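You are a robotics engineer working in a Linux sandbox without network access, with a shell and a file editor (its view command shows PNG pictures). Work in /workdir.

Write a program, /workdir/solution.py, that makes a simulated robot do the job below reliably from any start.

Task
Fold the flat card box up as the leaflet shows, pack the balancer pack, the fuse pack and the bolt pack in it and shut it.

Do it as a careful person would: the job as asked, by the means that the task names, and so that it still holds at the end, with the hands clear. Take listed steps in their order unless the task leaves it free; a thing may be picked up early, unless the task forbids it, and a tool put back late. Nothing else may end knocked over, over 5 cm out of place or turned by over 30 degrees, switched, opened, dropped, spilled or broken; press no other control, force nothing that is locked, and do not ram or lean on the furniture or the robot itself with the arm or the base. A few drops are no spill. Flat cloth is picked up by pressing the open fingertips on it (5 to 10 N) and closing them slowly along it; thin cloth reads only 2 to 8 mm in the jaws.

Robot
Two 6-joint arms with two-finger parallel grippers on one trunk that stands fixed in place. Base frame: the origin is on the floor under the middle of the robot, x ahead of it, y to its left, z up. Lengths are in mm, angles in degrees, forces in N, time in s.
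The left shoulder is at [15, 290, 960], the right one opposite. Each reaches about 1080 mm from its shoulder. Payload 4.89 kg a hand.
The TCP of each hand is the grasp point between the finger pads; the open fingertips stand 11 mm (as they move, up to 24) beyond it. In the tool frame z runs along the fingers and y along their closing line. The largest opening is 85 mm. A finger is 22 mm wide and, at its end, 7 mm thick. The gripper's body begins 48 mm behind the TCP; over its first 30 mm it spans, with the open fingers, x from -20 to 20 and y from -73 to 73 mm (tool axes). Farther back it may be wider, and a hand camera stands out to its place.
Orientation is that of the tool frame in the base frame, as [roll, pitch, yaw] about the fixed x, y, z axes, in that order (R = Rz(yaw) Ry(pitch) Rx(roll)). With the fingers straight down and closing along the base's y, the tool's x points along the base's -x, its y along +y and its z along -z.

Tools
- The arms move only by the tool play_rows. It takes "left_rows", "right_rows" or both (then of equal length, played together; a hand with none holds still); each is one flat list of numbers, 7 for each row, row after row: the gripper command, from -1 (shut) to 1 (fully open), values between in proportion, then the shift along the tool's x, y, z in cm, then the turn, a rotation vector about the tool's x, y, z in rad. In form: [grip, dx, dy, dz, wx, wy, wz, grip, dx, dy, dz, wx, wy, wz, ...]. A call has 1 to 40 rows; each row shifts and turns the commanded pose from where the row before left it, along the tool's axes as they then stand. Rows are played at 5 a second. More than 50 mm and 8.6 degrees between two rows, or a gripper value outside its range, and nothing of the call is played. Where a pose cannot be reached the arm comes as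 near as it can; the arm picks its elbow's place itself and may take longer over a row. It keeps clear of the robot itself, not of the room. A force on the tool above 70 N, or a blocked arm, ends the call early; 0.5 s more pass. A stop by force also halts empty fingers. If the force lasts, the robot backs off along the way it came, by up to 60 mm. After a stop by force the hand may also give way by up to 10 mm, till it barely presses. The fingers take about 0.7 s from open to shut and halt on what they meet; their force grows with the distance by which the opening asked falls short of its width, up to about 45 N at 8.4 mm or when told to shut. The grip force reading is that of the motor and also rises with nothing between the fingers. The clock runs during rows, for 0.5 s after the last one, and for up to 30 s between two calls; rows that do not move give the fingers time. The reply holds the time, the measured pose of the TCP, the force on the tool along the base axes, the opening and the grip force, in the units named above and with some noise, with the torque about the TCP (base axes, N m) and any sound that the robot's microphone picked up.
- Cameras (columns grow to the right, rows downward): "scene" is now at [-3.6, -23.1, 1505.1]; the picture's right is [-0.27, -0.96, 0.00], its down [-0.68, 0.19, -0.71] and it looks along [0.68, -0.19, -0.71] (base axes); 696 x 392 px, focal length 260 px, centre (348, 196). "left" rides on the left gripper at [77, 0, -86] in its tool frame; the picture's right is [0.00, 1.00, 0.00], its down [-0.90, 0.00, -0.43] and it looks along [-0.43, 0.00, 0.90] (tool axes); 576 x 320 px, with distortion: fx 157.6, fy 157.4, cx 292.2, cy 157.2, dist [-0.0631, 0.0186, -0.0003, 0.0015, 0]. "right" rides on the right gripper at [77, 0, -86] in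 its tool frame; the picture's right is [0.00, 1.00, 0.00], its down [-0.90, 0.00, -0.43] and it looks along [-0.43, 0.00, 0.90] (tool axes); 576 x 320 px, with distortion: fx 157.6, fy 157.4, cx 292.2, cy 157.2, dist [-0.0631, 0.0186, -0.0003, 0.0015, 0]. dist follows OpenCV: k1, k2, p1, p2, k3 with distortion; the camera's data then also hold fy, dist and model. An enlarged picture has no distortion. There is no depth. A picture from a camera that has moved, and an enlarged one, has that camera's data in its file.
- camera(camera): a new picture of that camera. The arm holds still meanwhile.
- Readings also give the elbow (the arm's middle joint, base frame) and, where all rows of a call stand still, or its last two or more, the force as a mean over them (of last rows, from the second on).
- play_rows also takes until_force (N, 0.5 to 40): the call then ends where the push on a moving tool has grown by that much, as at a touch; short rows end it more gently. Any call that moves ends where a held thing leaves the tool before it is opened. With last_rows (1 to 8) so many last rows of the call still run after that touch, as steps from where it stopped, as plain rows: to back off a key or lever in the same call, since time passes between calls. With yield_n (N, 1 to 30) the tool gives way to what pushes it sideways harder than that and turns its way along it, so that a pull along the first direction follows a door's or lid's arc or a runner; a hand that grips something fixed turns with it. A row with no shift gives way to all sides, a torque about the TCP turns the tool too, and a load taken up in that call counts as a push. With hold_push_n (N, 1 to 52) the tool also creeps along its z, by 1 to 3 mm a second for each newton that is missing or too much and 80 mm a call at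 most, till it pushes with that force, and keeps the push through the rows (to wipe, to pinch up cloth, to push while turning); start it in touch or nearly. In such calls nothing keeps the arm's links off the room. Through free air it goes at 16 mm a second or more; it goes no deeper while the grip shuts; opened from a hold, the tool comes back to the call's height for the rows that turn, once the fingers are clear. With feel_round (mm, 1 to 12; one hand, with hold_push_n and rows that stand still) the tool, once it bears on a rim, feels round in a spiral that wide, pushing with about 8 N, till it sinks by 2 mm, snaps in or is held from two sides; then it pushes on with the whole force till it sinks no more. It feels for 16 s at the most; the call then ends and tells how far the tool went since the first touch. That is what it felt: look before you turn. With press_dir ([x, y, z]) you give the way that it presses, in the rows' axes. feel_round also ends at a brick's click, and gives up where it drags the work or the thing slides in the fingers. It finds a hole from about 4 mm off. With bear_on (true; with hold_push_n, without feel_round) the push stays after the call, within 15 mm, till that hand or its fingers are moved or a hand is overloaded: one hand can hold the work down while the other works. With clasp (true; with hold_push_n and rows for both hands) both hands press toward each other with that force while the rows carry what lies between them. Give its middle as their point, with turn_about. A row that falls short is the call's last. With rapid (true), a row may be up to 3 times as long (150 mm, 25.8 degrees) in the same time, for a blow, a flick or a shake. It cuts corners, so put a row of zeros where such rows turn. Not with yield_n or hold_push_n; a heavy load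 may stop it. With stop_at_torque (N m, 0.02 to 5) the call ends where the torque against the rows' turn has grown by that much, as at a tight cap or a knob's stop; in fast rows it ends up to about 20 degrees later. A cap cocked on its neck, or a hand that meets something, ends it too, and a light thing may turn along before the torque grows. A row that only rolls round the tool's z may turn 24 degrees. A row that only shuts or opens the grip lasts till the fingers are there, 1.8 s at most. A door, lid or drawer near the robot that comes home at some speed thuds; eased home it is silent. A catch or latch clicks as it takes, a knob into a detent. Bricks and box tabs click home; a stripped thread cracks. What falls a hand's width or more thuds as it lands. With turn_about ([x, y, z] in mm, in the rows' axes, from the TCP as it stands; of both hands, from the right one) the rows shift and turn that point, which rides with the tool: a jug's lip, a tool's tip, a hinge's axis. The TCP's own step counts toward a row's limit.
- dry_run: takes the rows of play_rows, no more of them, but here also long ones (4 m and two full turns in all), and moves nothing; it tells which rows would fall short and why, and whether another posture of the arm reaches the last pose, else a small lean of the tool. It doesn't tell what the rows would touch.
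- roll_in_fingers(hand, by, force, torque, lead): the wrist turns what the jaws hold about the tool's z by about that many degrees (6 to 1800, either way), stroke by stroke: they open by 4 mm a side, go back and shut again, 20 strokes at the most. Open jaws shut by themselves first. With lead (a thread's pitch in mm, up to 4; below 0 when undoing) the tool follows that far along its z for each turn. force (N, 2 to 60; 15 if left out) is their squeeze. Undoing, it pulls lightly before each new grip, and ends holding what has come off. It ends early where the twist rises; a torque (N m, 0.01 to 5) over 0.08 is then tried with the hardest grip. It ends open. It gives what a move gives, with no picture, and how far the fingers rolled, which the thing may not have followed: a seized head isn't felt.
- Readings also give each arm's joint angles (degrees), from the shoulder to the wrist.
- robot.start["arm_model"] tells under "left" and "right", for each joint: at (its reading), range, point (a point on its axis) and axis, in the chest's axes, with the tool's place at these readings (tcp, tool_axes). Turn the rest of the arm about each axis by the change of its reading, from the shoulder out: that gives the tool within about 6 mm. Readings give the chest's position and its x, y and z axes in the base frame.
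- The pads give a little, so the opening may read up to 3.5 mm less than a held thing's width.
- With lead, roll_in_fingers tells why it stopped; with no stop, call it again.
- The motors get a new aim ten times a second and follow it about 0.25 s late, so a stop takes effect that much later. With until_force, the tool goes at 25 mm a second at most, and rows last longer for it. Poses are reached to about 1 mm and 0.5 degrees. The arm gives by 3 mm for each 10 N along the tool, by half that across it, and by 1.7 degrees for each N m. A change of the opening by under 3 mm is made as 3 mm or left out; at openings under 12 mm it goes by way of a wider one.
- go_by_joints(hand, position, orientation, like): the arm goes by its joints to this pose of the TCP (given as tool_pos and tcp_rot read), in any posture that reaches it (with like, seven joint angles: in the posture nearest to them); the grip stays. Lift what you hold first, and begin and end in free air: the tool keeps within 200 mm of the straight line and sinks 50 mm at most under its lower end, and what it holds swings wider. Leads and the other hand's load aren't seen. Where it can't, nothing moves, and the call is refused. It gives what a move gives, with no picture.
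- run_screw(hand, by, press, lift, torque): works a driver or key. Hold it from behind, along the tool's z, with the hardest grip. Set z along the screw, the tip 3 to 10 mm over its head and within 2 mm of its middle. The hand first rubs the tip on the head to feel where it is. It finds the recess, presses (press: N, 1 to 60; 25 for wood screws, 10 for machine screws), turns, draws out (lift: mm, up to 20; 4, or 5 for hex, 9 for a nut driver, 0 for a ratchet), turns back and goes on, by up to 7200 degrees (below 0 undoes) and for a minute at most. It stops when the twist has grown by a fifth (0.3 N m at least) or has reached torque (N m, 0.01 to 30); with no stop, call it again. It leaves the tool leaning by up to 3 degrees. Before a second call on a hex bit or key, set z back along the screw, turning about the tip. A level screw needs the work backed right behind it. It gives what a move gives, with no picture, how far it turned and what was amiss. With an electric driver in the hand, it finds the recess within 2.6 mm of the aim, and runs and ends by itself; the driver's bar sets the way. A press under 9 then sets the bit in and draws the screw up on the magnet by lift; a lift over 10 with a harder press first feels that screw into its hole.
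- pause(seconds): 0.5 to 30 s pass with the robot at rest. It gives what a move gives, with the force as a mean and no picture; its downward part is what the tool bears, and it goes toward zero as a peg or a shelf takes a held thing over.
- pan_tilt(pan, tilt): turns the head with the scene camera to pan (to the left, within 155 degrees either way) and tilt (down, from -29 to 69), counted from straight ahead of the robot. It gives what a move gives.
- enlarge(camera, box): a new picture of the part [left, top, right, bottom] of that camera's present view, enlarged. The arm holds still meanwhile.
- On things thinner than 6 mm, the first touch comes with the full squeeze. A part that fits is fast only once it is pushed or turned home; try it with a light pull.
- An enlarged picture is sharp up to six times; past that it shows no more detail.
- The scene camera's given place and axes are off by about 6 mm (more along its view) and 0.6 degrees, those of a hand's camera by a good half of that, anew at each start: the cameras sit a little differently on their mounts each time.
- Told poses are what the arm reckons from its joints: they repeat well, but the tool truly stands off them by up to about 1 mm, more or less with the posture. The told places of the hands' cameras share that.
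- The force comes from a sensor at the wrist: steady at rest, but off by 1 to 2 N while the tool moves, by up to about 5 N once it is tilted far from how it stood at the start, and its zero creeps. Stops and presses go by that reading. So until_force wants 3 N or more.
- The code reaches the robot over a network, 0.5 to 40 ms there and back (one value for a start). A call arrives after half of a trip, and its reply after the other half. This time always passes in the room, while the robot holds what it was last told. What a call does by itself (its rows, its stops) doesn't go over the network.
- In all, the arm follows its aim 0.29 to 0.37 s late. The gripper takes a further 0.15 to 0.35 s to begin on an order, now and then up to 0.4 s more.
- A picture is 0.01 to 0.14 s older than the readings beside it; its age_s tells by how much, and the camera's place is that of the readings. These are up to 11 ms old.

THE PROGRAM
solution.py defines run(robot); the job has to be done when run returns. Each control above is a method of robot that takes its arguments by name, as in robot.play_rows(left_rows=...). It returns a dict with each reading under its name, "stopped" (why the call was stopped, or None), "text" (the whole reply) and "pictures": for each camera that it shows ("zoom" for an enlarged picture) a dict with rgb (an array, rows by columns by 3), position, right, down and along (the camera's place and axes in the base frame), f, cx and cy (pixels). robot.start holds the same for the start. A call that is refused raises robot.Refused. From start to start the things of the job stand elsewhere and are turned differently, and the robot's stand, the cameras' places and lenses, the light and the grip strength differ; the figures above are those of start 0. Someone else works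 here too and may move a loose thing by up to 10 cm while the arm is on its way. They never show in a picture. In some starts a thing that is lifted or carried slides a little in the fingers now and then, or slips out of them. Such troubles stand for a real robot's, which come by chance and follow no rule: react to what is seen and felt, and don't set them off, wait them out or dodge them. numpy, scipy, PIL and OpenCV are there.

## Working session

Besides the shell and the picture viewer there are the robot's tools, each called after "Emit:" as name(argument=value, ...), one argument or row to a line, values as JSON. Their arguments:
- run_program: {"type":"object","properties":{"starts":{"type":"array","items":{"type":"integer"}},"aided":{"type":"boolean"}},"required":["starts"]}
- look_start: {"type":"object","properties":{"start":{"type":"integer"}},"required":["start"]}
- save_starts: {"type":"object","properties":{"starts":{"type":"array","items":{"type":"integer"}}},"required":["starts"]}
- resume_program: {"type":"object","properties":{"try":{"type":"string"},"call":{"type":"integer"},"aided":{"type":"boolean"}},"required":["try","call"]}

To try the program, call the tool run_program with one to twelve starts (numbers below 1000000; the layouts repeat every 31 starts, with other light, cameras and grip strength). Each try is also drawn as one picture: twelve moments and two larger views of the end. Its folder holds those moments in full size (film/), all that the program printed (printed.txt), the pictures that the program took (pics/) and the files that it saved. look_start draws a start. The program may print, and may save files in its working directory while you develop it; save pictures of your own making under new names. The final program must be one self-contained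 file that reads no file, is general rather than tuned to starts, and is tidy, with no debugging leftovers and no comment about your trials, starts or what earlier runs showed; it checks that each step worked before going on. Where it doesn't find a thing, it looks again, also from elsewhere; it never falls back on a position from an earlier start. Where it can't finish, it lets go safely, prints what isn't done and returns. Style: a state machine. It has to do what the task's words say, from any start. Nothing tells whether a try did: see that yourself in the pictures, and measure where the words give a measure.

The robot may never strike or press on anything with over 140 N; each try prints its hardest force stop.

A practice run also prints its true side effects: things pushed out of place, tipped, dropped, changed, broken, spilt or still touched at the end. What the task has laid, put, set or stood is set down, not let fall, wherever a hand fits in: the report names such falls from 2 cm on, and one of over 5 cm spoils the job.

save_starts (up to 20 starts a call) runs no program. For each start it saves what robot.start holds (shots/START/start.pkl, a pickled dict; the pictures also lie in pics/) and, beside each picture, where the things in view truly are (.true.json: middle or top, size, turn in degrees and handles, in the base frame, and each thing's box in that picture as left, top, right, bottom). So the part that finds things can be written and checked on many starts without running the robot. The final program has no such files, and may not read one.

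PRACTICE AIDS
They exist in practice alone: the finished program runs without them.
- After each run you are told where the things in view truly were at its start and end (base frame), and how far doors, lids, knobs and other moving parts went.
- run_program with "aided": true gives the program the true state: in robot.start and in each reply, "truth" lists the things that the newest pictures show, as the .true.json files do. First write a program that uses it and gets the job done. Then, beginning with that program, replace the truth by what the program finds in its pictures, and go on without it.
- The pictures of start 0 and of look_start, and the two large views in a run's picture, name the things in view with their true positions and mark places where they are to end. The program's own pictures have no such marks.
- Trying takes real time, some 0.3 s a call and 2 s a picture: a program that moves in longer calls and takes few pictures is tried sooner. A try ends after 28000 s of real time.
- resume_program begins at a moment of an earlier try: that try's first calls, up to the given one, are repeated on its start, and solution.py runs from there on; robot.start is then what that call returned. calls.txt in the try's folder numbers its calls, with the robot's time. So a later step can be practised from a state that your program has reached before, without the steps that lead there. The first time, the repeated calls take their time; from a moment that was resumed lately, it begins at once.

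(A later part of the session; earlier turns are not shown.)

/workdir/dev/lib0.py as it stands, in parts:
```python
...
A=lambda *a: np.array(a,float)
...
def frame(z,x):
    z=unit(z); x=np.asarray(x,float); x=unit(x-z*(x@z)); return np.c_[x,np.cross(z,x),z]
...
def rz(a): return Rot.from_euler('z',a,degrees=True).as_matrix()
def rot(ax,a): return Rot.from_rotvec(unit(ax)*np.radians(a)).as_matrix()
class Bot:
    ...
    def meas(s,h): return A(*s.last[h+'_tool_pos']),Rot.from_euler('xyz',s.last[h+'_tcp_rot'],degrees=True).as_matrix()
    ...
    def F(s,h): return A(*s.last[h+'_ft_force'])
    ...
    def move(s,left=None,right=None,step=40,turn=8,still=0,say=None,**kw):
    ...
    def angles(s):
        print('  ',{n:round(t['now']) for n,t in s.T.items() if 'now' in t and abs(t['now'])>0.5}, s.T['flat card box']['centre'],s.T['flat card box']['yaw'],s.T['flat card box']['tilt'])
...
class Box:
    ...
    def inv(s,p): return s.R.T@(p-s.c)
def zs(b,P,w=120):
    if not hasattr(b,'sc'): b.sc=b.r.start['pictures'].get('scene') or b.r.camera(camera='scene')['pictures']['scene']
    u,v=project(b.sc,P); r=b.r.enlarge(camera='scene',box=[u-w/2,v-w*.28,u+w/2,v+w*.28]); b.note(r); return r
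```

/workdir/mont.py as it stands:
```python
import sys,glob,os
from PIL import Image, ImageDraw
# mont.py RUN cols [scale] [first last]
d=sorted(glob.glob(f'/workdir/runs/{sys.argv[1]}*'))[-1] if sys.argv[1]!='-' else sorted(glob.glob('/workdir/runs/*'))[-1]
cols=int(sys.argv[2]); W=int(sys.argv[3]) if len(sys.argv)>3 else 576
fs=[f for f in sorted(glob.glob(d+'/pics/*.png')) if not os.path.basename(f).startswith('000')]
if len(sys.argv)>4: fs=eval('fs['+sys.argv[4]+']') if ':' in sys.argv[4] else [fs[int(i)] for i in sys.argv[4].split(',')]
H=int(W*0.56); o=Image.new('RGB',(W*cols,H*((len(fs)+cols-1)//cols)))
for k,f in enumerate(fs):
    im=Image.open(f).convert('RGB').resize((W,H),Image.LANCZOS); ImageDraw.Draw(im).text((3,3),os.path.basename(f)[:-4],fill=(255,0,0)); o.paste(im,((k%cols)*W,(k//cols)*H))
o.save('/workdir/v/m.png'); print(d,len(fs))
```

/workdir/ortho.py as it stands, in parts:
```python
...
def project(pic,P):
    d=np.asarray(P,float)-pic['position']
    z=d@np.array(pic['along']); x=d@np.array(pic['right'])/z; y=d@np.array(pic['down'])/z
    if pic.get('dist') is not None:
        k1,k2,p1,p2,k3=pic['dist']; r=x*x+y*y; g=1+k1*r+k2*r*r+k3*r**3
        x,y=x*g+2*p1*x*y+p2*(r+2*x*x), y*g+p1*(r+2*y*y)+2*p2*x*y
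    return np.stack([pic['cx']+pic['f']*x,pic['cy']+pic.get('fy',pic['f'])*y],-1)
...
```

Emit:
resume_program(
  try="005_start9",
  call=32,
  aided=true,
)

```text
start 9: the program ran to its end; ended at 119 s after 16 calls; force stops 0; side effects: none; picture: runs/006_start9/film.png
truly, at the start (base frame, mm): flat card box middle [741.0, -273.0, 741.0], turned -177.0 degrees; balancer pack middle [1004.0, 16.0, 749.0], turned 147.0 degrees; flat card box inside top [741.0, -275.0, 743.0], turned -177.0 degrees; fuse pack middle [975.0, -87.0, 748.0], turned -7.0 degrees; bolt pack middle [786.0, 66.0, 748.0], turned -43.0 degrees; flat card box right lid wing middle [646.0, -481.0, 741.0], turned to 0.0 degrees (shut 90.0, open 0.0); flat card box right back ear middle [628.0, -380.0, 741.0], turned to 0.0 degrees (shut 90.0, open 0.0); flat card box lid middle [753.0, -471.0, 741.0], turned to -0.0 degrees (shut 90.0, open 0.0); flat card box back wall middle [747.0, -375.0, 741.0], turned to -0.0 degrees (shut 90.0, open 0.0); flat card box lid flap middle [759.0, -563.0, 741.0], turned to 0.0 degrees (shut 90.0, open 0.0); flat card box right side middle [622.0, -280.0, 741.0], turned to -0.0 degrees (shut 90.0, open 0.0); flat card box left lid wing middle [861.0, -468.0, 741.0], turned to 0.0 degrees (shut 90.0, open 0.0); flat card box left back ear middle [866.0, -366.0, 741.0], turned to 0.0 degrees (shut 90.0, open 0.0); flat card box left side middle [860.0, -266.0, 741.0], turned to -0.0 degrees (shut 90.0, open 0.0); flat card box right front ear middle [616.0, -181.0, 741.0], turned to -0.0 degrees (shut 90.0, open 0.0); flat card box front wall middle [735.0, -172.0, 741.0], turned to -0.0 degrees (shut 90.0, open 0.0)
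truly, at the end (base frame, mm): flat card box middle [776.0, -274.0, 742.0], turned -177.0 degrees; balancer pack middle [1004.0, 16.0, 749.0], turned 147.0 degrees; flat card box inside top [776.0, -275.0, 743.0], turned -177.0 degrees; fuse pack middle [975.0, -87.0, 748.0], turned -7.0 degrees; bolt pack middle [786.0, 66.0, 748.0], turned -43.0 degrees; folded red t-shirt middle [840.0, 253.0, 771.0], turned -89.0 degrees; folded red t-shirt middle [844.0, 246.0, 750.0], turned -91.0 degrees; flat card box right front ear middle [672.0, -179.0, 768.0], turned to -6.5 degrees (shut 90.0, open 0.0); flat card box inner wall middle [767.0, -111.0, 742.0], turned to -0.0 degrees (shut 90.0, open 0.0); flat card box wall top middle [769.0, -141.0, 742.0], turned to -0.0 degrees (shut 90.0, open 0.0); flat card box front wall middle [771.0, -172.0, 742.0], turned to 0.6 degrees (shut 90.0, open 0.0); flat card box right side middle [680.0, -279.0, 769.0], turned to 80.9 degrees (shut 90.0, open 0.0); flat card box left front ear middle [889.0, -167.0, 742.0], turned to 1.1 degrees (shut 90.0, open 0.0); flat card box right back ear middle [685.0, -379.0, 769.0], turned to -0.8 degrees (shut 90.0, open 0.0); flat card box left side middle [895.0, -267.0, 742.0], turned to 0.0 degrees (shut 90.0, open 0.0); flat card box back wall middle [781.0, -375.0, 742.0], turned to -0.0 degrees (shut 90.0, open 0.0)
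truly, parts that move: flat card box right lid wing turns from 90 (shut) to 0 (open) degrees: 0 at the start, 0 to 0 on the way, 0 at the end; flat card box right back ear turns from 90 (shut) to 0 (open) degrees: 0 at the start, -10.1 to 0 on the way, -0.8 at the end; flat card box lid turns from 90 (shut) to 0 (open) degrees: -0 at the start, -0.1 to -0 on the way, -0 at the end; flat card box back wall turns from 90 (shut) to 0 (open) degrees: -0 at the start, -1.2 to -0 on the way, -0 at the end; flat card box lid flap turns from 90 (shut) to 0 (open) degrees: 0 at the start, 0 to 0 on the way, 0 at the end; flat card box right side turns from 90 (shut) to 0 (open) degrees: -0 at the start, -0 to 139.7 on the way, 80.9 at the end; flat card box left lid wing turns from 90 (shut) to 0 (open) degrees: 0 at the start, 0 to 0 on the way, 0 at the end; flat card box left back ear turns from 90 (shut) to 0 (open) degrees: 0 at the start, 0 to 0 on the way, 0 at the end
l left t 82.3 p [ 772.  -174.6  876.9] err [ -1.2  -0.8 -10.8] F [-0.2 -3.9 -1. ] w 0.0
   {'front wall': 1, 'right front ear': -6, 'right side': 81, 'right back ear': -1, 'left front ear': 1} [776.0, -274.0, 742.0] -177.0 0
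   {'front wall': 1, 'right front ear': -6, 'right side': 81, 'right back ear': -1, 'left front ear': 1} [776.0, -274.0, 742.0] -177.0 0
l left t 112.0 p [637.9 198.8 892.6] err [-2.1 -1.2 -7.4] F [-0.2 -0.1 -0.3] w 0.0
l left t 116.2 p [637.9 199.  892.8] err [-2.1 -1.  -7.2] F [0.5 0.  0.5] w 0.0
l left t 119.0 p [637.9 199.  892.8] err [-2.1 -1.  -7.2] F [0.2 0.1 0.6] w 85.2
```

```bash
cd /workdir; cat > /tmp/o.py <<'EOF'
import sys; sys.path.insert(0,'/workdir')
from ortho import *
out=pickle.load(open('runs/006_start9/hand.pkl','rb'))
T=[]
for k,((p,R),pic) in enumerate(out):
    s=3
    Z,U=np.meshgrid(np.arange(-210,40,1/s),np.arange(-110,110,1/s),indexing='ij')
    P=p+Z[...,None]*R[:,2]+U[...,None]*R[:,0 if k==0 else 1]
    uv=project(pic,P).astype(np.float32)-.5
    o=cv2.remap(pic['rgb'],uv[...,0],uv[...,1],cv2.INTER_CUBIC)
    o=(255*(o/255)**.5).astype(np.uint8)
    g=o.copy()
    for z in range(-200,40,10):
        cv2.line(g,(0,(z+210)*s),(2000,(z+210)*s),(255,255,255) if z%50 else (255,0,0)); cv2.putText(o,str(z),(0,(z+210)*s),0,.35,(0,0,255))
    for y in range(-100,110,10):
        cv2.line(g,((y+110)*s,0),((y+110)*s,2000),(255,255,255) if y%50 else (255,0,0))
        if y%20==0: cv2.putText(o,str(y),((y+110)*s-10,745),0,.35,(0,0,255))
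    T.append(cv2.addWeighted(o,.75,g,.25,0))
Image.fromarray(np.hstack(T)).save('v/m.png')
EOF
python3 /tmp/o.py
```

```text
(no output)
```

View /workdir/v/m.png

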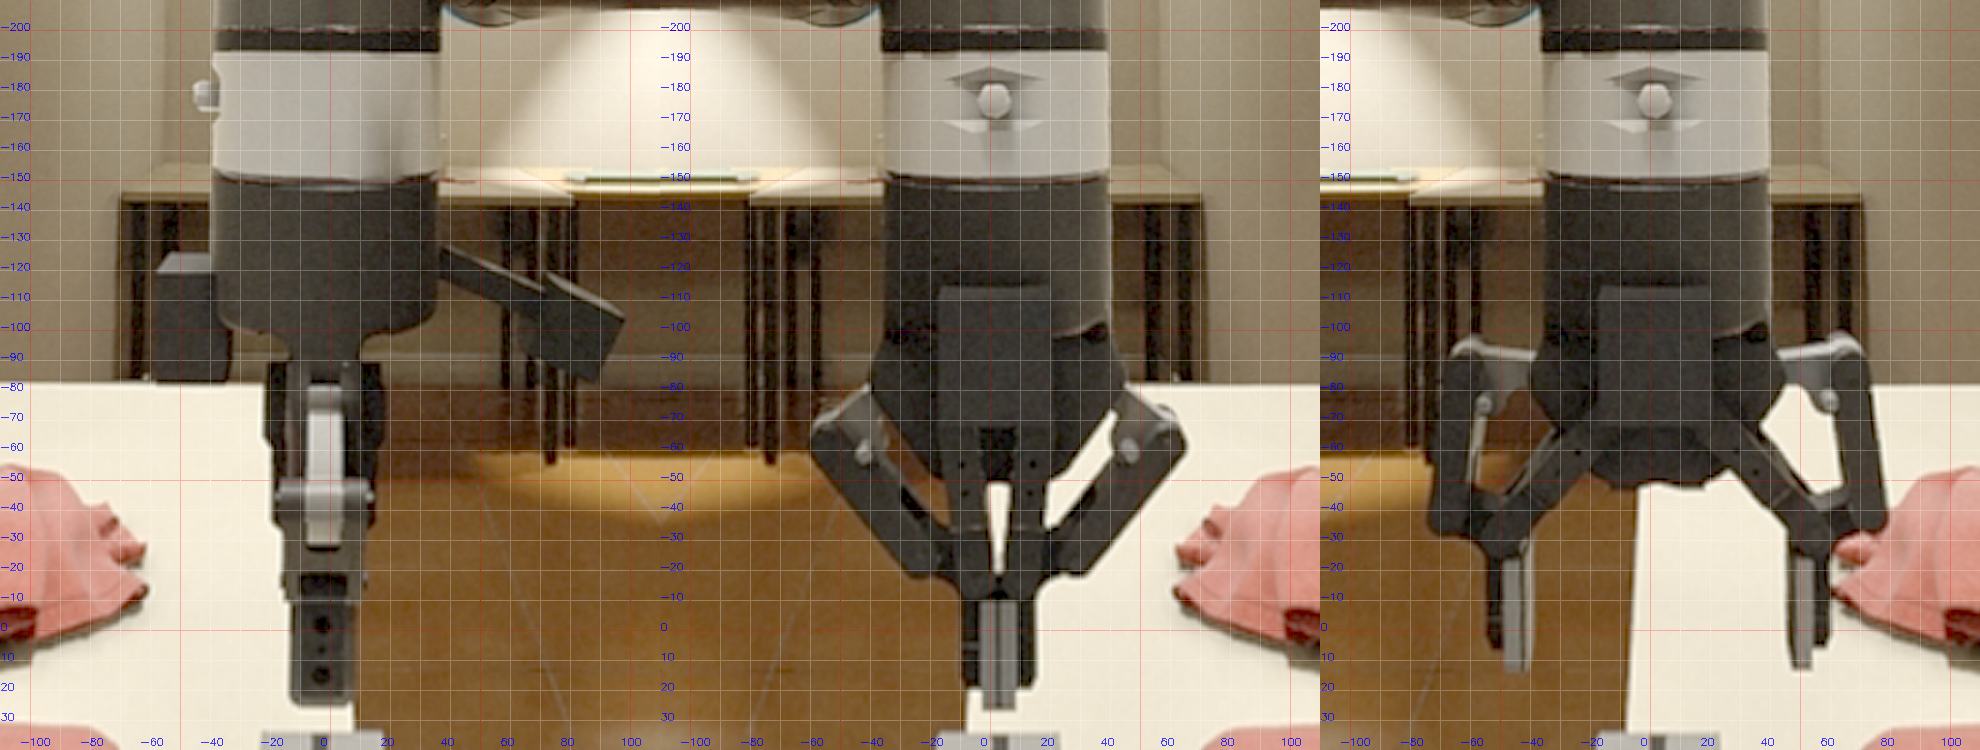

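```bash
cd /workdir; cat >> dev/lib0.py <<'EOF'
def truebox(b,w=200):
    zs(b,A(*b.T['flat card box']['centre']),w)
    t=b.T['flat card box']; c=A(*t['centre']); yaw=t['yaw']
    l=b.T.get('back wall')
    l=b.T.get('lid')
    if l and abs(l['now'])<2:
        d=A(*l['centre'])-c; y2=np.degrees(np.arctan2(d[1],d[0]))-90
        if abs((y2-yaw+180)%360-180)<1: yaw=y2
    b.angles()
    return Box(c,yaw)
def tipz(g): return -33.2+np.sqrt(57.5**2-(g/2-5.6)**2)
def lean(ay,ax=0,roll=0):
    # box frame: body leans toward +Y by ay, toward +X by ax; camera toward +X at roll 0
    return rot([0,1,0],ax)@rot([1,0,0],-ay)@rz(roll)@frame([0,0,-1],[1,0,0])
def corners(g): return np.array([[x,y*(g/2+6.5),tipz(g)] for x in (-11,11) for y in (-1,1)])
def low(R,g=0):
    c=corners(g); z=(c@R.T)[:,2]; return c[z<z.min()+.5].mean(0)
def hold(b,B,h,xy,R,g=0,push=12):
    R=B.R@R; o=R@low(R,g)
    b.move(**{h:[(B.p(*xy,100)-o,R,g),(B.p(*xy,12)-o,R)]})
    b.move(**{h:[(B.p(*xy,3-push)-o,R)]},step=4,still=2,say='hold')
def up(b,h,dz=100,d=(0,0,0)):
    p=b.cmd[h][0]; b.move(**{h:[(p+A(0,0,dz)+d,None)]},step=25)
EOF
cat > dev/e4.py <<'EOF'
def run(robot):
    b=Bot(robot)
    B=truebox(b)
    R=lean(0)
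    hold(b,B,'right',(0,20),R,85,5)
    G=Box((695,-215),180)
    p,Q=b.cmd['right']
    b.move(right=[(G.p(B.inv(p)),G.R@R)],step=8,still=2,say='drag')
    up(b,'right',120,(-50,-150,0))
    B=truebox(b)
    hold(b,B,'left',(10,-45),lean(-35),0,14)
    R=B.R@lean(30); o=R@A(-11,low(R)[1],24)
    def at(u,w,y=35): return (B.p(-91.4-u,y,1.5+w)-o,R,0)
    b.move(right=[at(68,100),at(68,8)],say='r')
    b.move(right=[at(68,-8)],step=2,until_force=3,say='touch')
    z0=B.inv(b.cmd['right'][0]+o)[2]; print('z0',z0)
    o=o-A(0,0,z0)
    b.move(right=[at(68,-1.3)],still=2,say='r')
    b.move(right=[at(45,-1.3)],step=2,until_force=4,say='edge')
    u0=-91.4-B.inv(b.cmd['right'][0]+o)[0]; print('u0',u0)
    def arc(a):
        s,c=np.sin(np.radians(a)),np.cos(np.radians(a)); r=u0-2.5
        return at(r*c+1.3*s,r*s-1.3*c)
    last=0
    for a in (0,4,10,20,30,45,60):
        b.move(right=[arc(x) for x in np.linspace(last,a,int(abs(a-last)/3)+2)[1:]],still=2,say=f'a={a}')
        last=a
        zs(b,B.p(-80,20,30),110); b.angles()
EOF
cat dev/lib0.py dev/e4.py > solution.py
```

```text
(no output)
```

Emit:
run_program(
  starts=[9],
  aided=true,
)

```text
start 9: the program ran to its end; ended at 36 s after 26 calls; force stops 0; side effects: spares box is still touched; picture: runs/007_start9/film.png
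truly, at the start (base frame, mm): flat card box middle [741.0, -273.0, 741.0], turned -177.0 degrees; balancer pack middle [1004.0, 16.0, 749.0], turned 147.0 degrees; flat card box inside top [741.0, -275.0, 743.0], turned -177.0 degrees; fuse pack middle [975.0, -87.0, 748.0], turned -7.0 degrees; bolt pack middle [786.0, 66.0, 748.0], turned -43.0 degrees; flat card box right lid wing middle [646.0, -481.0, 741.0], turned to 0.0 degrees (shut 90.0, open 0.0); flat card box right back ear middle [628.0, -380.0, 741.0], turned to 0.0 degrees (shut 90.0, open 0.0); flat card box lid middle [753.0, -471.0, 741.0], turned to -0.0 degrees (shut 90.0, open 0.0); flat card box back wall middle [747.0, -375.0, 741.0], turned to -0.0 degrees (shut 90.0, open 0.0); flat card box lid flap middle [759.0, -563.0, 741.0], turned to 0.0 degrees (shut 90.0, open 0.0); flat card box right side middle [622.0, -280.0, 741.0], turned to -0.0 degrees (shut 90.0, open 0.0); flat card box left lid wing middle [861.0, -468.0, 741.0], turned to 0.0 degrees (shut 90.0, open 0.0); flat card box left back ear middle [866.0, -366.0, 741.0], turned to 0.0 degrees (shut 90.0, open 0.0); flat card box left side middle [860.0, -266.0, 741.0], turned to -0.0 degrees (shut 90.0, open 0.0); flat card box right front ear middle [616.0, -181.0, 741.0], turned to -0.0 degrees (shut 90.0, open 0.0); flat card box front wall middle [735.0, -172.0, 741.0], turned to -0.0 degrees (shut 90.0, open 0.0)
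truly, at the end (base frame, mm): flat card box middle [699.0, -226.0, 741.0], turned -179.0 degrees; balancer pack middle [1004.0, 16.0, 749.0], turned 147.0 degrees; flat card box inside top [699.0, -228.0, 743.0], turned -179.0 degrees; fuse pack middle [975.0, -87.0, 748.0], turned -7.0 degrees; bolt pack middle [786.0, 66.0, 748.0], turned -43.0 degrees; flat card box front wall middle [697.0, -125.0, 742.0], turned to 0.0 degrees (shut 90.0, open 0.0); flat card box wall top middle [696.0, -94.0, 742.0], turned to -0.0 degrees (shut 90.0, open 0.0); flat card box left side middle [819.0, -224.0, 741.0], turned to -0.0 degrees (shut 90.0, open 0.0); flat card box left back ear middle [821.0, -324.0, 742.0], turned to 0.0 degrees (shut 90.0, open 0.0); flat card box inner wall middle [696.0, -63.0, 742.0], turned to -0.0 degrees (shut 90.0, open 0.0); flat card box right front ear middle [578.0, -129.0, 742.0], turned to -0.0 degrees (shut 90.0, open 0.0); flat card box right side middle [580.0, -229.0, 742.0], turned to 0.0 degrees (shut 90.0, open 0.0); flat card box left front ear middle [816.0, -124.0, 742.0], turned to 0.0 degrees (shut 90.0, open 0.0); flat card box back wall middle [702.0, -328.0, 741.0], turned to -0.0 degrees (shut 90.0, open 0.0); flat card box left lid wing middle [812.0, -425.0, 742.0], turned to 0.0 degrees (shut 90.0, open 0.0); flat card box right back ear middle [583.0, -329.0, 742.0], turned to 0.0 degrees (shut 90.0, open 0.0)
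truly, parts that move: flat card box right lid wing turns from 90 (shut) to 0 (open) degrees: 0 at the start, 0 to 0 on the way, 0 at the end; flat card box right back ear turns from 90 (shut) to 0 (open) degrees: 0 at the start, 0 to 0 on the way, 0 at the end; flat card box lid turns from 90 (shut) to 0 (open) degrees: -0 at the start, -0 to -0 on the way, -0 at the end; flat card box back wall turns from 90 (shut) to 0 (open) degrees: -0 at the start, -0 to -0 on the way, -0 at the end; flat card box lid flap turns from 90 (shut) to 0 (open) degrees: 0 at the start, 0 to 0 on the way, 0 at the end; flat card box right side turns from 90 (shut) to 0 (open) degrees: -0 at the start, -0 to -0 on the way, 0 at the end; flat card box left lid wing turns from 90 (shut) to 0 (open) degrees: 0 at the start, 0 to 0 on the way, 0 at the end; flat card box left back ear turns from 90 (shut) to 0 (open) degrees: 0 at the start, 0 to 0 on the way, 0 at the end
   {} [741.0, -273.0, 741.0] -177.0 0
hold right t 4.7 p [ 742.  -292.9  753.8] err [-0.2  0.1  4.9] F [-2.9 -0.2  9.2] w 85.5
drag right t 7.8 p [ 696.3 -235.8  753.4] err [ 1.3 -0.8  4.5] F [ 1.2 -3.2  8.3] w 85.5
   {} [699.0, -226.0, 742.0] -179.0 0
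hold left t 15.7 p [ 687.5 -172.8  763.7] err [-0.2  0.  11.3] F [-5.2 -1.2 19.1] w 0.0
r right t 18.2 p [ 847.9 -263.7  774.3] err [-0.5 -0.1  0.8] F [ 0.9 -1.4  0.1] w 0.0
   STOP stopped in row 7 (right hand): the force on the tool changed by as much as was asked; the commanded pose now lies on the row's line, as far along as the tool got
touch right t 20.3 p [ 848.7 -263.6  765.6] err [0. 0. 0.] F [ 0.8 -1.4  2.4] w 0.0
z0 1.5653903091734946
r right t 21.6 p [ 848.7 -263.6  765.6] err [ 0.3  0.  -0.2] F [ 0.7 -1.3  2.4] w 0.0
   STOP stopped in row 4 (right hand): the force on the tool changed by as much as was asked; the commanded pose now lies on the row's line, as far along as the tool got
edge right t 22.9 p [ 845.3 -264.5  765.8] err [0. 0. 0.] F [ 0.6 -1.6  0.5] w 0.0
u0 64.88146288990382
a=0 right t 24.2 p [ 844.1 -263.1  765.5] err [ 1.3  0.7 -0.3] F [ 2.6 -1.3  1.5] w 0.0
   {} [699.0, -226.0, 741.0] -179.0 0
a=4 right t 25.7 p [ 843.7 -263.3  769.3] err [ 1.   0.5 -0.9] F [ 0.7 -1.4 -0.6] w 0.0
   {} [699.0, -226.0, 742.0] -179.0 0
a=10 right t 27.5 p [ 842.7 -263.3  776.5] err [ 0.6  0.5 -0.2] F [ 1.3 -1.7 -0.6] w 0.0
   {} [699.0, -226.0, 742.0] -179.0 0
a=20 right t 29.4 p [ 840.5 -262.9  786.7] err [ 1.   0.9 -0.5] F [ 1.3 -1.6 -0.9] w 0.0
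   {} [699.0, -226.0, 742.0] -179.0 0
a=30 right t 31.4 p [ 835.7 -263.1  796.6] err [ 0.6  0.8 -0.6] F [ 1.  -1.3 -1. ] w 0.0
   {} [699.0, -226.0, 742.0] -179.0 0
a=45 right t 33.7 p [ 825.9 -263.6  809.5] err [ 0.5  0.6 -0.8] F [ 1.  -1.5 -0.3] w 0.0
   {} [699.0, -226.0, 742.0] -179.0 0
a=60 right t 36.1 p [ 813.1 -263.4  819.9] err [ 0.4  1.1 -0.6] F [ 1.2 -1.4 -0.3] w 0.0
   {} [699.0, -226.0, 741.0] -179.0 0
```

```bash
cd /workdir; python3 mont.py - 3 500; head -14 $(ls -d runs/*|tail -1)/printed.txt | cut -c1-200
```

```text
/workdir/runs/007_start9 9
   {} [741.0, -273.0, 741.0] -177.0 0
hold right t 4.7 p [ 742.  -292.9  753.8] err [-0.2  0.1  4.9] F [-2.9 -0.2  9.2] w 85.5
drag right t 7.8 p [ 696.3 -235.8  753.4] err [ 1.3 -0.8  4.5] F [ 1.2 -3.2  8.3] w 85.5
   {} [699.0, -226.0, 742.0] -179.0 0
hold left t 15.7 p [ 687.5 -172.8  763.7] err [-0.2  0.  11.3] F [-5.2 -1.2 19.1] w 0.0
r right t 18.2 p [ 847.9 -263.7  774.3] err [-0.5 -0.1  0.8] F [ 0.9 -1.4  0.1] w 0.0
   STOP stopped in row 7 (right hand): the force on the tool changed by as much as was asked; the commanded pose now lies on the row's line, as far along as the tool got
touch right t 20.3 p [ 848.7 -263.6  765.6] err [0. 0. 0.] F [ 0.8 -1.4  2.4] w 0.0
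z0 1.5653903091734946
r right t 21.6 p [ 848.7 -263.6  765.6] err [ 0.3  0.  -0.2] F [ 0.7 -1.3  2.4] w 0.0
   STOP stopped in row 4 (right hand): the force on the tool changed by as much as was asked; the commanded pose now lies on the row's line, as far along as the tool got
edge right t 22.9 p [ 845.3 -264.5  765.8] err [0. 0. 0.] F [ 0.6 -1.6  0.5] w 0.0
u0 64.88146288990382
a=0 right t 24.2 p [ 844.1 -263.1  765.5] err [ 1.3  0.7 -0.3] F [ 2.6 -1.3  1.5] w 0.0
```

View /workdir/v/m.png

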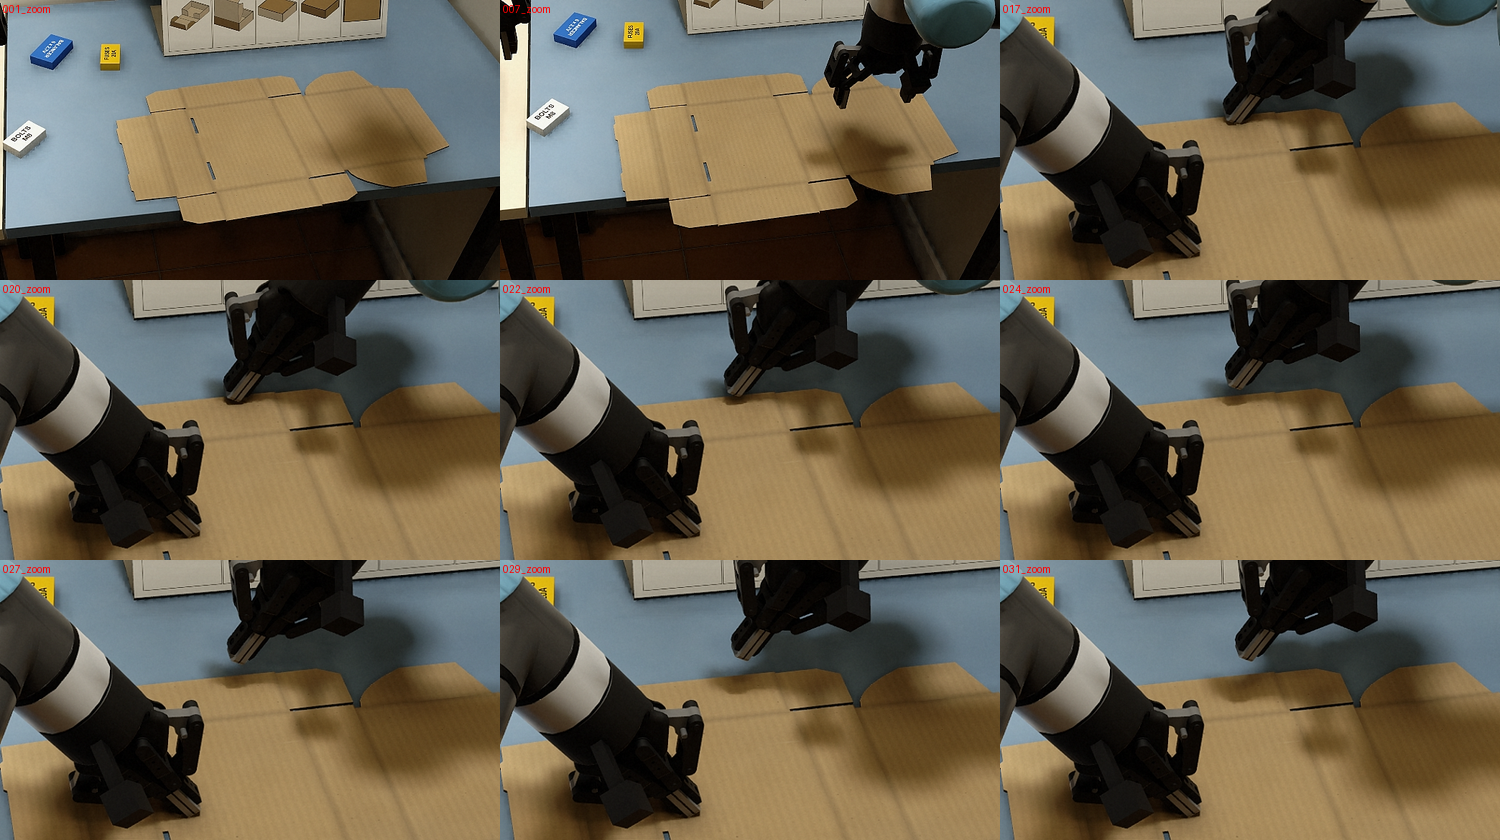

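```bash
cd /workdir; python3 - <<'EOF'
s=open('dev/e4.py').read()
s=s.replace("""    b.move(right=[at(68,-1.3)],still=2,say='r')
    b.move(right=[at(45,-1.3)],step=2,until_force=4,say='edge')
    u0=-91.4-B.inv(b.cmd['right'][0]+o)[0]; print('u0',u0)
""","""    o=o-A(0,0,.5)
    for u in (60,57,55,53): b.move(right=[at(u,-1.3)],step=2,still=2,say=f'u={u}')
    u0=54
""")
open('dev/e4.py','w').write(s)
EOF
cat dev/lib0.py dev/e4.py > solution.py
```

```text
(no output)
```

Emit:
run_program(
  starts=[9],
  aided=true,
)

```text
start 9: the program ran to its end; ended at 40 s after 28 calls; force stops 0; side effects: spares box is still touched; picture: runs/008_start9/film.png
truly, at the start (base frame, mm): flat card box middle [741.0, -273.0, 741.0], turned -177.0 degrees; balancer pack middle [1004.0, 16.0, 749.0], turned 147.0 degrees; flat card box inside top [741.0, -275.0, 743.0], turned -177.0 degrees; fuse pack middle [975.0, -87.0, 748.0], turned -7.0 degrees; bolt pack middle [786.0, 66.0, 748.0], turned -43.0 degrees; flat card box right lid wing middle [646.0, -481.0, 741.0], turned to 0.0 degrees (shut 90.0, open 0.0); flat card box right back ear middle [628.0, -380.0, 741.0], turned to 0.0 degrees (shut 90.0, open 0.0); flat card box lid middle [753.0, -471.0, 741.0], turned to -0.0 degrees (shut 90.0, open 0.0); flat card box back wall middle [747.0, -375.0, 741.0], turned to -0.0 degrees (shut 90.0, open 0.0); flat card box lid flap middle [759.0, -563.0, 741.0], turned to 0.0 degrees (shut 90.0, open 0.0); flat card box right side middle [622.0, -280.0, 741.0], turned to -0.0 degrees (shut 90.0, open 0.0); flat card box left lid wing middle [861.0, -468.0, 741.0], turned to 0.0 degrees (shut 90.0, open 0.0); flat card box left back ear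 middle [866.0, -366.0, 741.0], turned to 0.0 degrees (shut 90.0, open 0.0); flat card box left side middle [860.0, -266.0, 741.0], turned to -0.0 degrees (shut 90.0, open 0.0); flat card box right front ear middle [616.0, -181.0, 741.0], turned to -0.0 degrees (shut 90.0, open 0.0); flat card box front wall middle [735.0, -172.0, 741.0], turned to -0.0 degrees (shut 90.0, open 0.0)
truly, at the end (base frame, mm): flat card box middle [699.0, -226.0, 741.0], turned -179.0 degrees; balancer pack middle [1004.0, 16.0, 749.0], turned 147.0 degrees; flat card box inside top [699.0, -228.0, 743.0], turned -179.0 degrees; fuse pack middle [975.0, -87.0, 748.0], turned -7.0 degrees; bolt pack middle [786.0, 66.0, 748.0], turned -43.0 degrees; flat card box front wall middle [697.0, -125.0, 741.0], turned to 0.0 degrees (shut 90.0, open 0.0); flat card box left side middle [819.0, -224.0, 741.0], turned to -0.0 degrees (shut 90.0, open 0.0); flat card box wall top middle [697.0, -94.0, 741.0], turned to 0.0 degrees (shut 90.0, open 0.0); flat card box left back ear middle [821.0, -324.0, 742.0], turned to 0.0 degrees (shut 90.0, open 0.0); flat card box inner wall middle [696.0, -63.0, 741.0], turned to -0.0 degrees (shut 90.0, open 0.0); flat card box right front ear middle [578.0, -129.0, 742.0], turned to -0.0 degrees (shut 90.0, open 0.0); flat card box right side middle [580.0, -229.0, 742.0], turned to 0.0 degrees (shut 90.0, open 0.0); flat card box left front ear middle [816.0, -124.0, 742.0], turned to 0.0 degrees (shut 90.0, open 0.0); flat card box back wall middle [702.0, -328.0, 741.0], turned to -0.0 degrees (shut 90.0, open 0.0); flat card box left lid wing middle [812.0, -426.0, 742.0], turned to 0.0 degrees (shut 90.0, open 0.0); flat card box right back ear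 middle [583.0, -329.0, 742.0], turned to 0.0 degrees (shut 90.0, open 0.0)
truly, parts that move: flat card box right lid wing turns from 90 (shut) to 0 (open) degrees: 0 at the start, 0 to 0 on the way, 0 at the end; flat card box right back ear turns from 90 (shut) to 0 (open) degrees: 0 at the start, 0 to 0 on the way, 0 at the end; flat card box lid turns from 90 (shut) to 0 (open) degrees: -0 at the start, -0 to -0 on the way, -0 at the end; flat card box back wall turns from 90 (shut) to 0 (open) degrees: -0 at the start, -0 to -0 on the way, -0 at the end; flat card box lid flap turns from 90 (shut) to 0 (open) degrees: 0 at the start, 0 to 0 on the way, 0 at the end; flat card box right side turns from 90 (shut) to 0 (open) degrees: -0 at the start, -0 to -0 on the way, 0 at the end; flat card box left lid wing turns from 90 (shut) to 0 (open) degrees: 0 at the start, 0 to 0 on the way, 0 at the end; flat card box left back ear turns from 90 (shut) to 0 (open) degrees: 0 at the start, 0 to 0 on the way, 0 at the end
   {} [741.0, -273.0, 741.0] -177.0 0
hold right t 4.7 p [ 742.  -292.9  753.8] err [-0.2  0.1  4.9] F [-2.9 -0.2  9.2] w 85.5
drag right t 7.8 p [ 696.3 -235.8  753.4] err [ 1.3 -0.8  4.5] F [ 1.2 -3.2  8.3] w 85.5
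   {} [699.0, -226.0, 742.0] -179.0 0
hold left t 15.7 p [ 687.5 -172.8  763.7] err [-0.2  0.  11.3] F [-5.2 -1.2 19.1] w 0.0
r right t 18.2 p [ 847.9 -263.7  774.3] err [-0.5 -0.1  0.8] F [ 0.9 -1.4  0.1] w 0.0
   STOP stopped in row 7 (right hand): the force on the tool changed by as much as was asked; the commanded pose now lies on the row's line, as far along as the tool got
touch right t 20.3 p [ 848.7 -263.6  765.6] err [0. 0. 0.] F [ 0.8 -1.4  2.4] w 0.0
z0 1.5653903091734946
u=60 right t 22.4 p [ 840.3 -263.9  766.1] err [-0.1 -0.1 -0.2] F [ 1.1 -1.3  0. ] w 0.0
u=57 right t 23.9 p [ 837.1 -264.4  766. ] err [-0.3 -0.5 -0.3] F [ 1.4 -1.5  0. ] w 0.0
u=55 right t 25.4 p [ 835.4 -264.2  766.3] err [-0.  -0.3 -0. ] F [ 1.3 -1.7 -0.3] w 0.0
u=53 right t 26.9 p [ 833.5 -263.8  766.2] err [ 0.1  0.2 -0.1] F [ 1.2 -1.4  0. ] w 0.0
a=0 right t 28.2 p [ 831.3 -264.   766.1] err [-0.6  0.  -0.2] F [ 1.4 -1.2  0.2] w 0.0
   {} [699.0, -226.0, 741.0] -179.0 0
a=4 right t 29.7 p [ 831.3 -264.   769.4] err [-0.6  0.  -0.5] F [ 0.8 -1.2 -0.2] w 0.0
   {} [699.0, -226.0, 741.0] -179.0 0
a=10 right t 31.5 p [ 831.4 -264.   774.7] err [ 0.1  0.  -0.6] F [ 0.8 -1.4 -0.9] w 0.0
   {} [699.0, -226.0, 741.0] -179.0 0
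a=20 right t 33.4 p [ 829.2 -264.1  783.2] err [-0.  -0.  -0.8] F [ 0.7 -1.3 -0.7] w 0.0
   {} [699.0, -226.0, 741.0] -179.0 0
a=30 right t 35.4 p [ 825.  -263.8  791.8] err [-0.7  0.4 -0.4] F [ 1.2 -1.5 -0.4] w 0.0
   {} [699.0, -226.0, 741.0] -179.0 0
a=45 right t 37.7 p [ 817.6 -263.9  802. ] err [-0.1  0.5 -1.1] F [ 0.5 -1.6 -0.7] w 0.0
   {} [699.0, -226.0, 741.0] -179.0 0
a=60 right t 40.1 p [ 806.8 -264.   811.1] err [-0.5  0.6 -0.5] F [ 1.2 -1.2 -0.2] w 0.0
   {} [699.0, -226.0, 741.0] -179.0 0
```

```bash
cd /workdir; sed -i 's/o=R@A(-11,low/o=R@A(11,low/' dev/e4.py; cat dev/lib0.py dev/e4.py > solution.py
```

```text
(no output)
```

Emit:
run_program(
  starts=[9],
  aided=true,
)

```text
start 9: the program ran to its end; ended at 40 s after 28 calls; force stops 0; side effects: spares box is still touched; picture: runs/009_start9/film.png
truly, at the start (base frame, mm): flat card box middle [741.0, -273.0, 741.0], turned -177.0 degrees; balancer pack middle [1004.0, 16.0, 749.0], turned 147.0 degrees; flat card box inside top [741.0, -275.0, 743.0], turned -177.0 degrees; fuse pack middle [975.0, -87.0, 748.0], turned -7.0 degrees; bolt pack middle [786.0, 66.0, 748.0], turned -43.0 degrees; flat card box right lid wing middle [646.0, -481.0, 741.0], turned to 0.0 degrees (shut 90.0, open 0.0); flat card box right back ear middle [628.0, -380.0, 741.0], turned to 0.0 degrees (shut 90.0, open 0.0); flat card box lid middle [753.0, -471.0, 741.0], turned to -0.0 degrees (shut 90.0, open 0.0); flat card box back wall middle [747.0, -375.0, 741.0], turned to -0.0 degrees (shut 90.0, open 0.0); flat card box lid flap middle [759.0, -563.0, 741.0], turned to 0.0 degrees (shut 90.0, open 0.0); flat card box right side middle [622.0, -280.0, 741.0], turned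 to -0.0 degrees (shut 90.0, open 0.0); flat card box left lid wing middle [861.0, -468.0, 741.0], turned to 0.0 degrees (shut 90.0, open 0.0); flat card box left back ear middle [866.0, -366.0, 741.0], turned to 0.0 degrees (shut 90.0, open 0.0); flat card box left side middle [860.0, -266.0, 741.0], turned to -0.0 degrees (shut 90.0, open 0.0); flat card box right front ear middle [616.0, -181.0, 741.0], turned to -0.0 degrees (shut 90.0, open 0.0); flat card box front wall middle [735.0, -172.0, 741.0], turned to -0.0 degrees (shut 90.0, open 0.0)
truly, at the end (base frame, mm): flat card box middle [697.0, -228.0, 741.0], turned -180.0 degrees; balancer pack middle [1004.0, 16.0, 749.0], turned 147.0 degrees; flat card box inside top [697.0, -230.0, 743.0], turned -180.0 degrees; fuse pack middle [975.0, -87.0, 748.0], turned -7.0 degrees; bolt pack middle [786.0, 66.0, 748.0], turned -43.0 degrees; flat card box front wall middle [697.0, -126.0, 742.0], turned to 0.0 degrees (shut 90.0, open 0.0); flat card box left side middle [817.0, -228.0, 742.0], turned to 1.3 degrees (shut 90.0, open 0.0); flat card box wall top middle [697.0, -95.0, 742.0], turned to -0.0 degrees (shut 90.0, open 0.0); flat card box left back ear middle [816.0, -328.0, 742.0], turned to 0.0 degrees (shut 90.0, open 0.0); flat card box inner wall middle [697.0, -65.0, 742.0], turned to -0.0 degrees (shut 90.0, open 0.0); flat card box right front ear middle [578.0, -128.0, 742.0], turned to 0.0 degrees (shut 90.0, open 0.0); flat card box right side middle [578.0, -228.0, 742.0], turned to 0.0 degrees (shut 90.0, open 0.0); flat card box left front ear middle [816.0, -128.0, 742.0], turned to 0.0 degrees (shut 90.0, open 0.0); flat card box back wall middle [697.0, -330.0, 741.0], turned to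 -0.0 degrees (shut 90.0, open 0.0); flat card box left lid wing middle [805.0, -430.0, 742.0], turned to 0.0 degrees (shut 90.0, open 0.0); flat card box right back ear middle [578.0, -328.0, 742.0], turned to 0.0 degrees (shut 90.0, open 0.0)
truly, parts that move: flat card box right lid wing turns from 90 (shut) to 0 (open) degrees: 0 at the start, 0 to 0 on the way, 0 at the end; flat card box right back ear turns from 90 (shut) to 0 (open) degrees: 0 at the start, 0 to 0 on the way, 0 at the end; flat card box lid turns from 90 (shut) to 0 (open) degrees: -0 at the start, -0 to -0 on the way, -0 at the end; flat card box back wall turns from 90 (shut) to 0 (open) degrees: -0 at the start, -0 to -0 on the way, -0 at the end; flat card box lid flap turns from 90 (shut) to 0 (open) degrees: 0 at the start, 0 to 0 on the way, 0 at the end; flat card box right side turns from 90 (shut) to 0 (open) degrees: -0 at the start, -0 to -0 on the way, 0 at the end; flat card box left lid wing turns from 90 (shut) to 0 (open) degrees: 0 at the start, 0 to 0 on the way, 0 at the end; flat card box left back ear turns from 90 (shut) to 0 (open) degrees: 0 at the start, 0 to 0 on the way, 0 at the end
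   {} [741.0, -273.0, 741.0] -177.0 0
hold right t 4.7 p [ 742.1 -292.7  753.8] err [-0.1  0.3  4.9] F [-3.1 -0.3  9.4] w 85.5
drag right t 7.8 p [ 696.7 -236.1  753.2] err [ 1.7 -1.1  4.3] F [ 1.5 -3.4  8.4] w 86.1
   {} [700.0, -227.0, 741.0] -178.0 0
hold left t 15.7 p [ 689.  -174.2  763.6] err [ 0.3 -0.4 11.2] F [-4.7 -2.9 18.9] w 0.0
r right t 18.4 p [ 871.2 -264.1  774.3] err [-0.2 -0.   0.8] F [ 0.6 -1.6  0. ] w 0.0
   STOP stopped in row 8 (right hand): the force on the tool changed by as much as was asked; the commanded pose now lies on the row's line, as far along as the tool got
touch right t 20.7 p [ 871.7 -264.2  763.1] err [0. 0. 0.] F [ 0.8 -1.3  2.7] w 0.0
z0 -0.9346096908265054
u=60 right t 22.8 p [ 863.3 -264.8  763.3] err [-0.1 -0.5 -0.5] F [ 1.4 -1.8 -0.1] w 0.0
u=57 right t 24.3 p [ 860.3 -264.1  763.2] err [-0.1  0.3 -0.6] F [ 1.8 -1.3 -0.5] w 0.0
u=55 right t 25.6 p [ 858.  -264.9  763.2] err [-0.4 -0.5 -0.6] F [ 1.2 -1.6 -0.3] w 0.0
u=53 right t 26.9 p [ 856.7 -264.9  763.6] err [ 0.3 -0.4 -0.2] F [ 3.6 -1.7  0.2] w 0.0
a=0 right t 28.2 p [ 854.8 -264.3  763.6] err [-0.1  0.2 -0.2] F [ 2.7 -1.6 -0.1] w 0.0
   {} [697.0, -228.0, 741.0] -180.0 0
a=4 right t 29.8 p [ 854.8 -264.4  766.8] err [-0.1  0.1 -0.6] F [ 1.  -1.4 -0.6] w 0.0
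   {'left side': 1} [697.0, -228.0, 741.0] -180.0 0
a=10 right t 31.5 p [ 854.6 -264.2  771.8] err [ 0.3  0.3 -1. ] F [ 0.8 -1.4 -1.1] w 0.0
   {'left side': 1} [697.0, -228.0, 741.0] -180.0 0
a=20 right t 33.5 p [ 852.2 -265.   780.9] err [-0.  -0.4 -0.6] F [ 0.8 -1.6 -0.4] w 0.0
   {'left side': 1} [697.0, -228.0, 741.0] -180.0 0
a=30 right t 35.4 p [ 848.4 -264.5  788.7] err [-0.2  0.1 -1. ] F [ 1.2 -1.5 -0.5] w 0.0
   {'left side': 1} [697.0, -228.0, 741.0] -180.0 0
a=45 right t 37.8 p [ 840.3 -265.   800.2] err [-0.4 -0.2 -0.4] F [ 0.6 -1.6 -0.4] w 0.0
   {'left side': 1} [697.0, -228.0, 741.0] -180.0 0
a=60 right t 40.1 p [ 829.9 -265.8  808.5] err [-0.4 -0.7 -0.6] F [ 1.3 -1.5  0.1] w 0.0
   {'left side': 1} [697.0, -228.0, 741.0] -180.0 0
```

```bash
cd /workdir; cat > dev/e5.py <<'EOF'
def run(robot):
    b=Bot(robot)
    B=truebox(b)
    R=lean(0)
    hold(b,B,'right',(0,20),R,85,5)
    G=Box((695,-215),180)
    p,Q=b.cmd['right']
    b.move(right=[(G.p(B.inv(p)),G.R@R)],step=20,still=2,say='drag')
    up(b,'right',20);up(b,'right',100,(-50,-150,0))
    B=truebox(b)
    hold(b,B,'left',(20,-20),lean(-35),0,22)
    B=truebox(b)
    R=B.R@lean(30); o=R@A(11,low(R)[1],24)
    def at(u,w,y=-20): return (B.p(-91.4-u,y,1.5+w)-o,R,0)
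    b.move(right=[at(68,100),at(68,8)],say='r')
    b.move(right=[at(68,-8)],step=2,until_force=3,say='touch')
    z0=B.inv(b.cmd['right'][0]+o)[2]; print('z0',z0)
    o=o-A(0,0,z0+.3)
    for u in (58,55,53,53,51,51):
        b.move(right=[at(u,-1.3)],step=2,still=2,say=f'u={u}'); print('     L',b.meas('left')[0],b.F('left'))
    B=truebox(b)
    def arc(a,r):
        s,c=np.sin(np.radians(a)),np.cos(np.radians(a))
        return at(r*c+1.3*s,r*s-1.3*c)
    b.move(right=[at(60,-1.3)],still=2)
    b.move(right=[arc(0,55),arc(0,51),arc(5,50),arc(12,49),arc(20,48),arc(30,48)],still=0,say='lift')
    zs(b,B.p(-80,20,30),110); b.angles()
    b.move(right=[arc(30,48)],still=3,say='wait')
    zs(b,B.p(-80,20,30),110); b.angles()
    b.move(right=[arc(30,70)],still=3,say='off')
    zs(b,B.p(-80,20,30),110); b.angles()
EOF
cat dev/lib0.py dev/e5.py > solution.py
```

```text
(no output)
```

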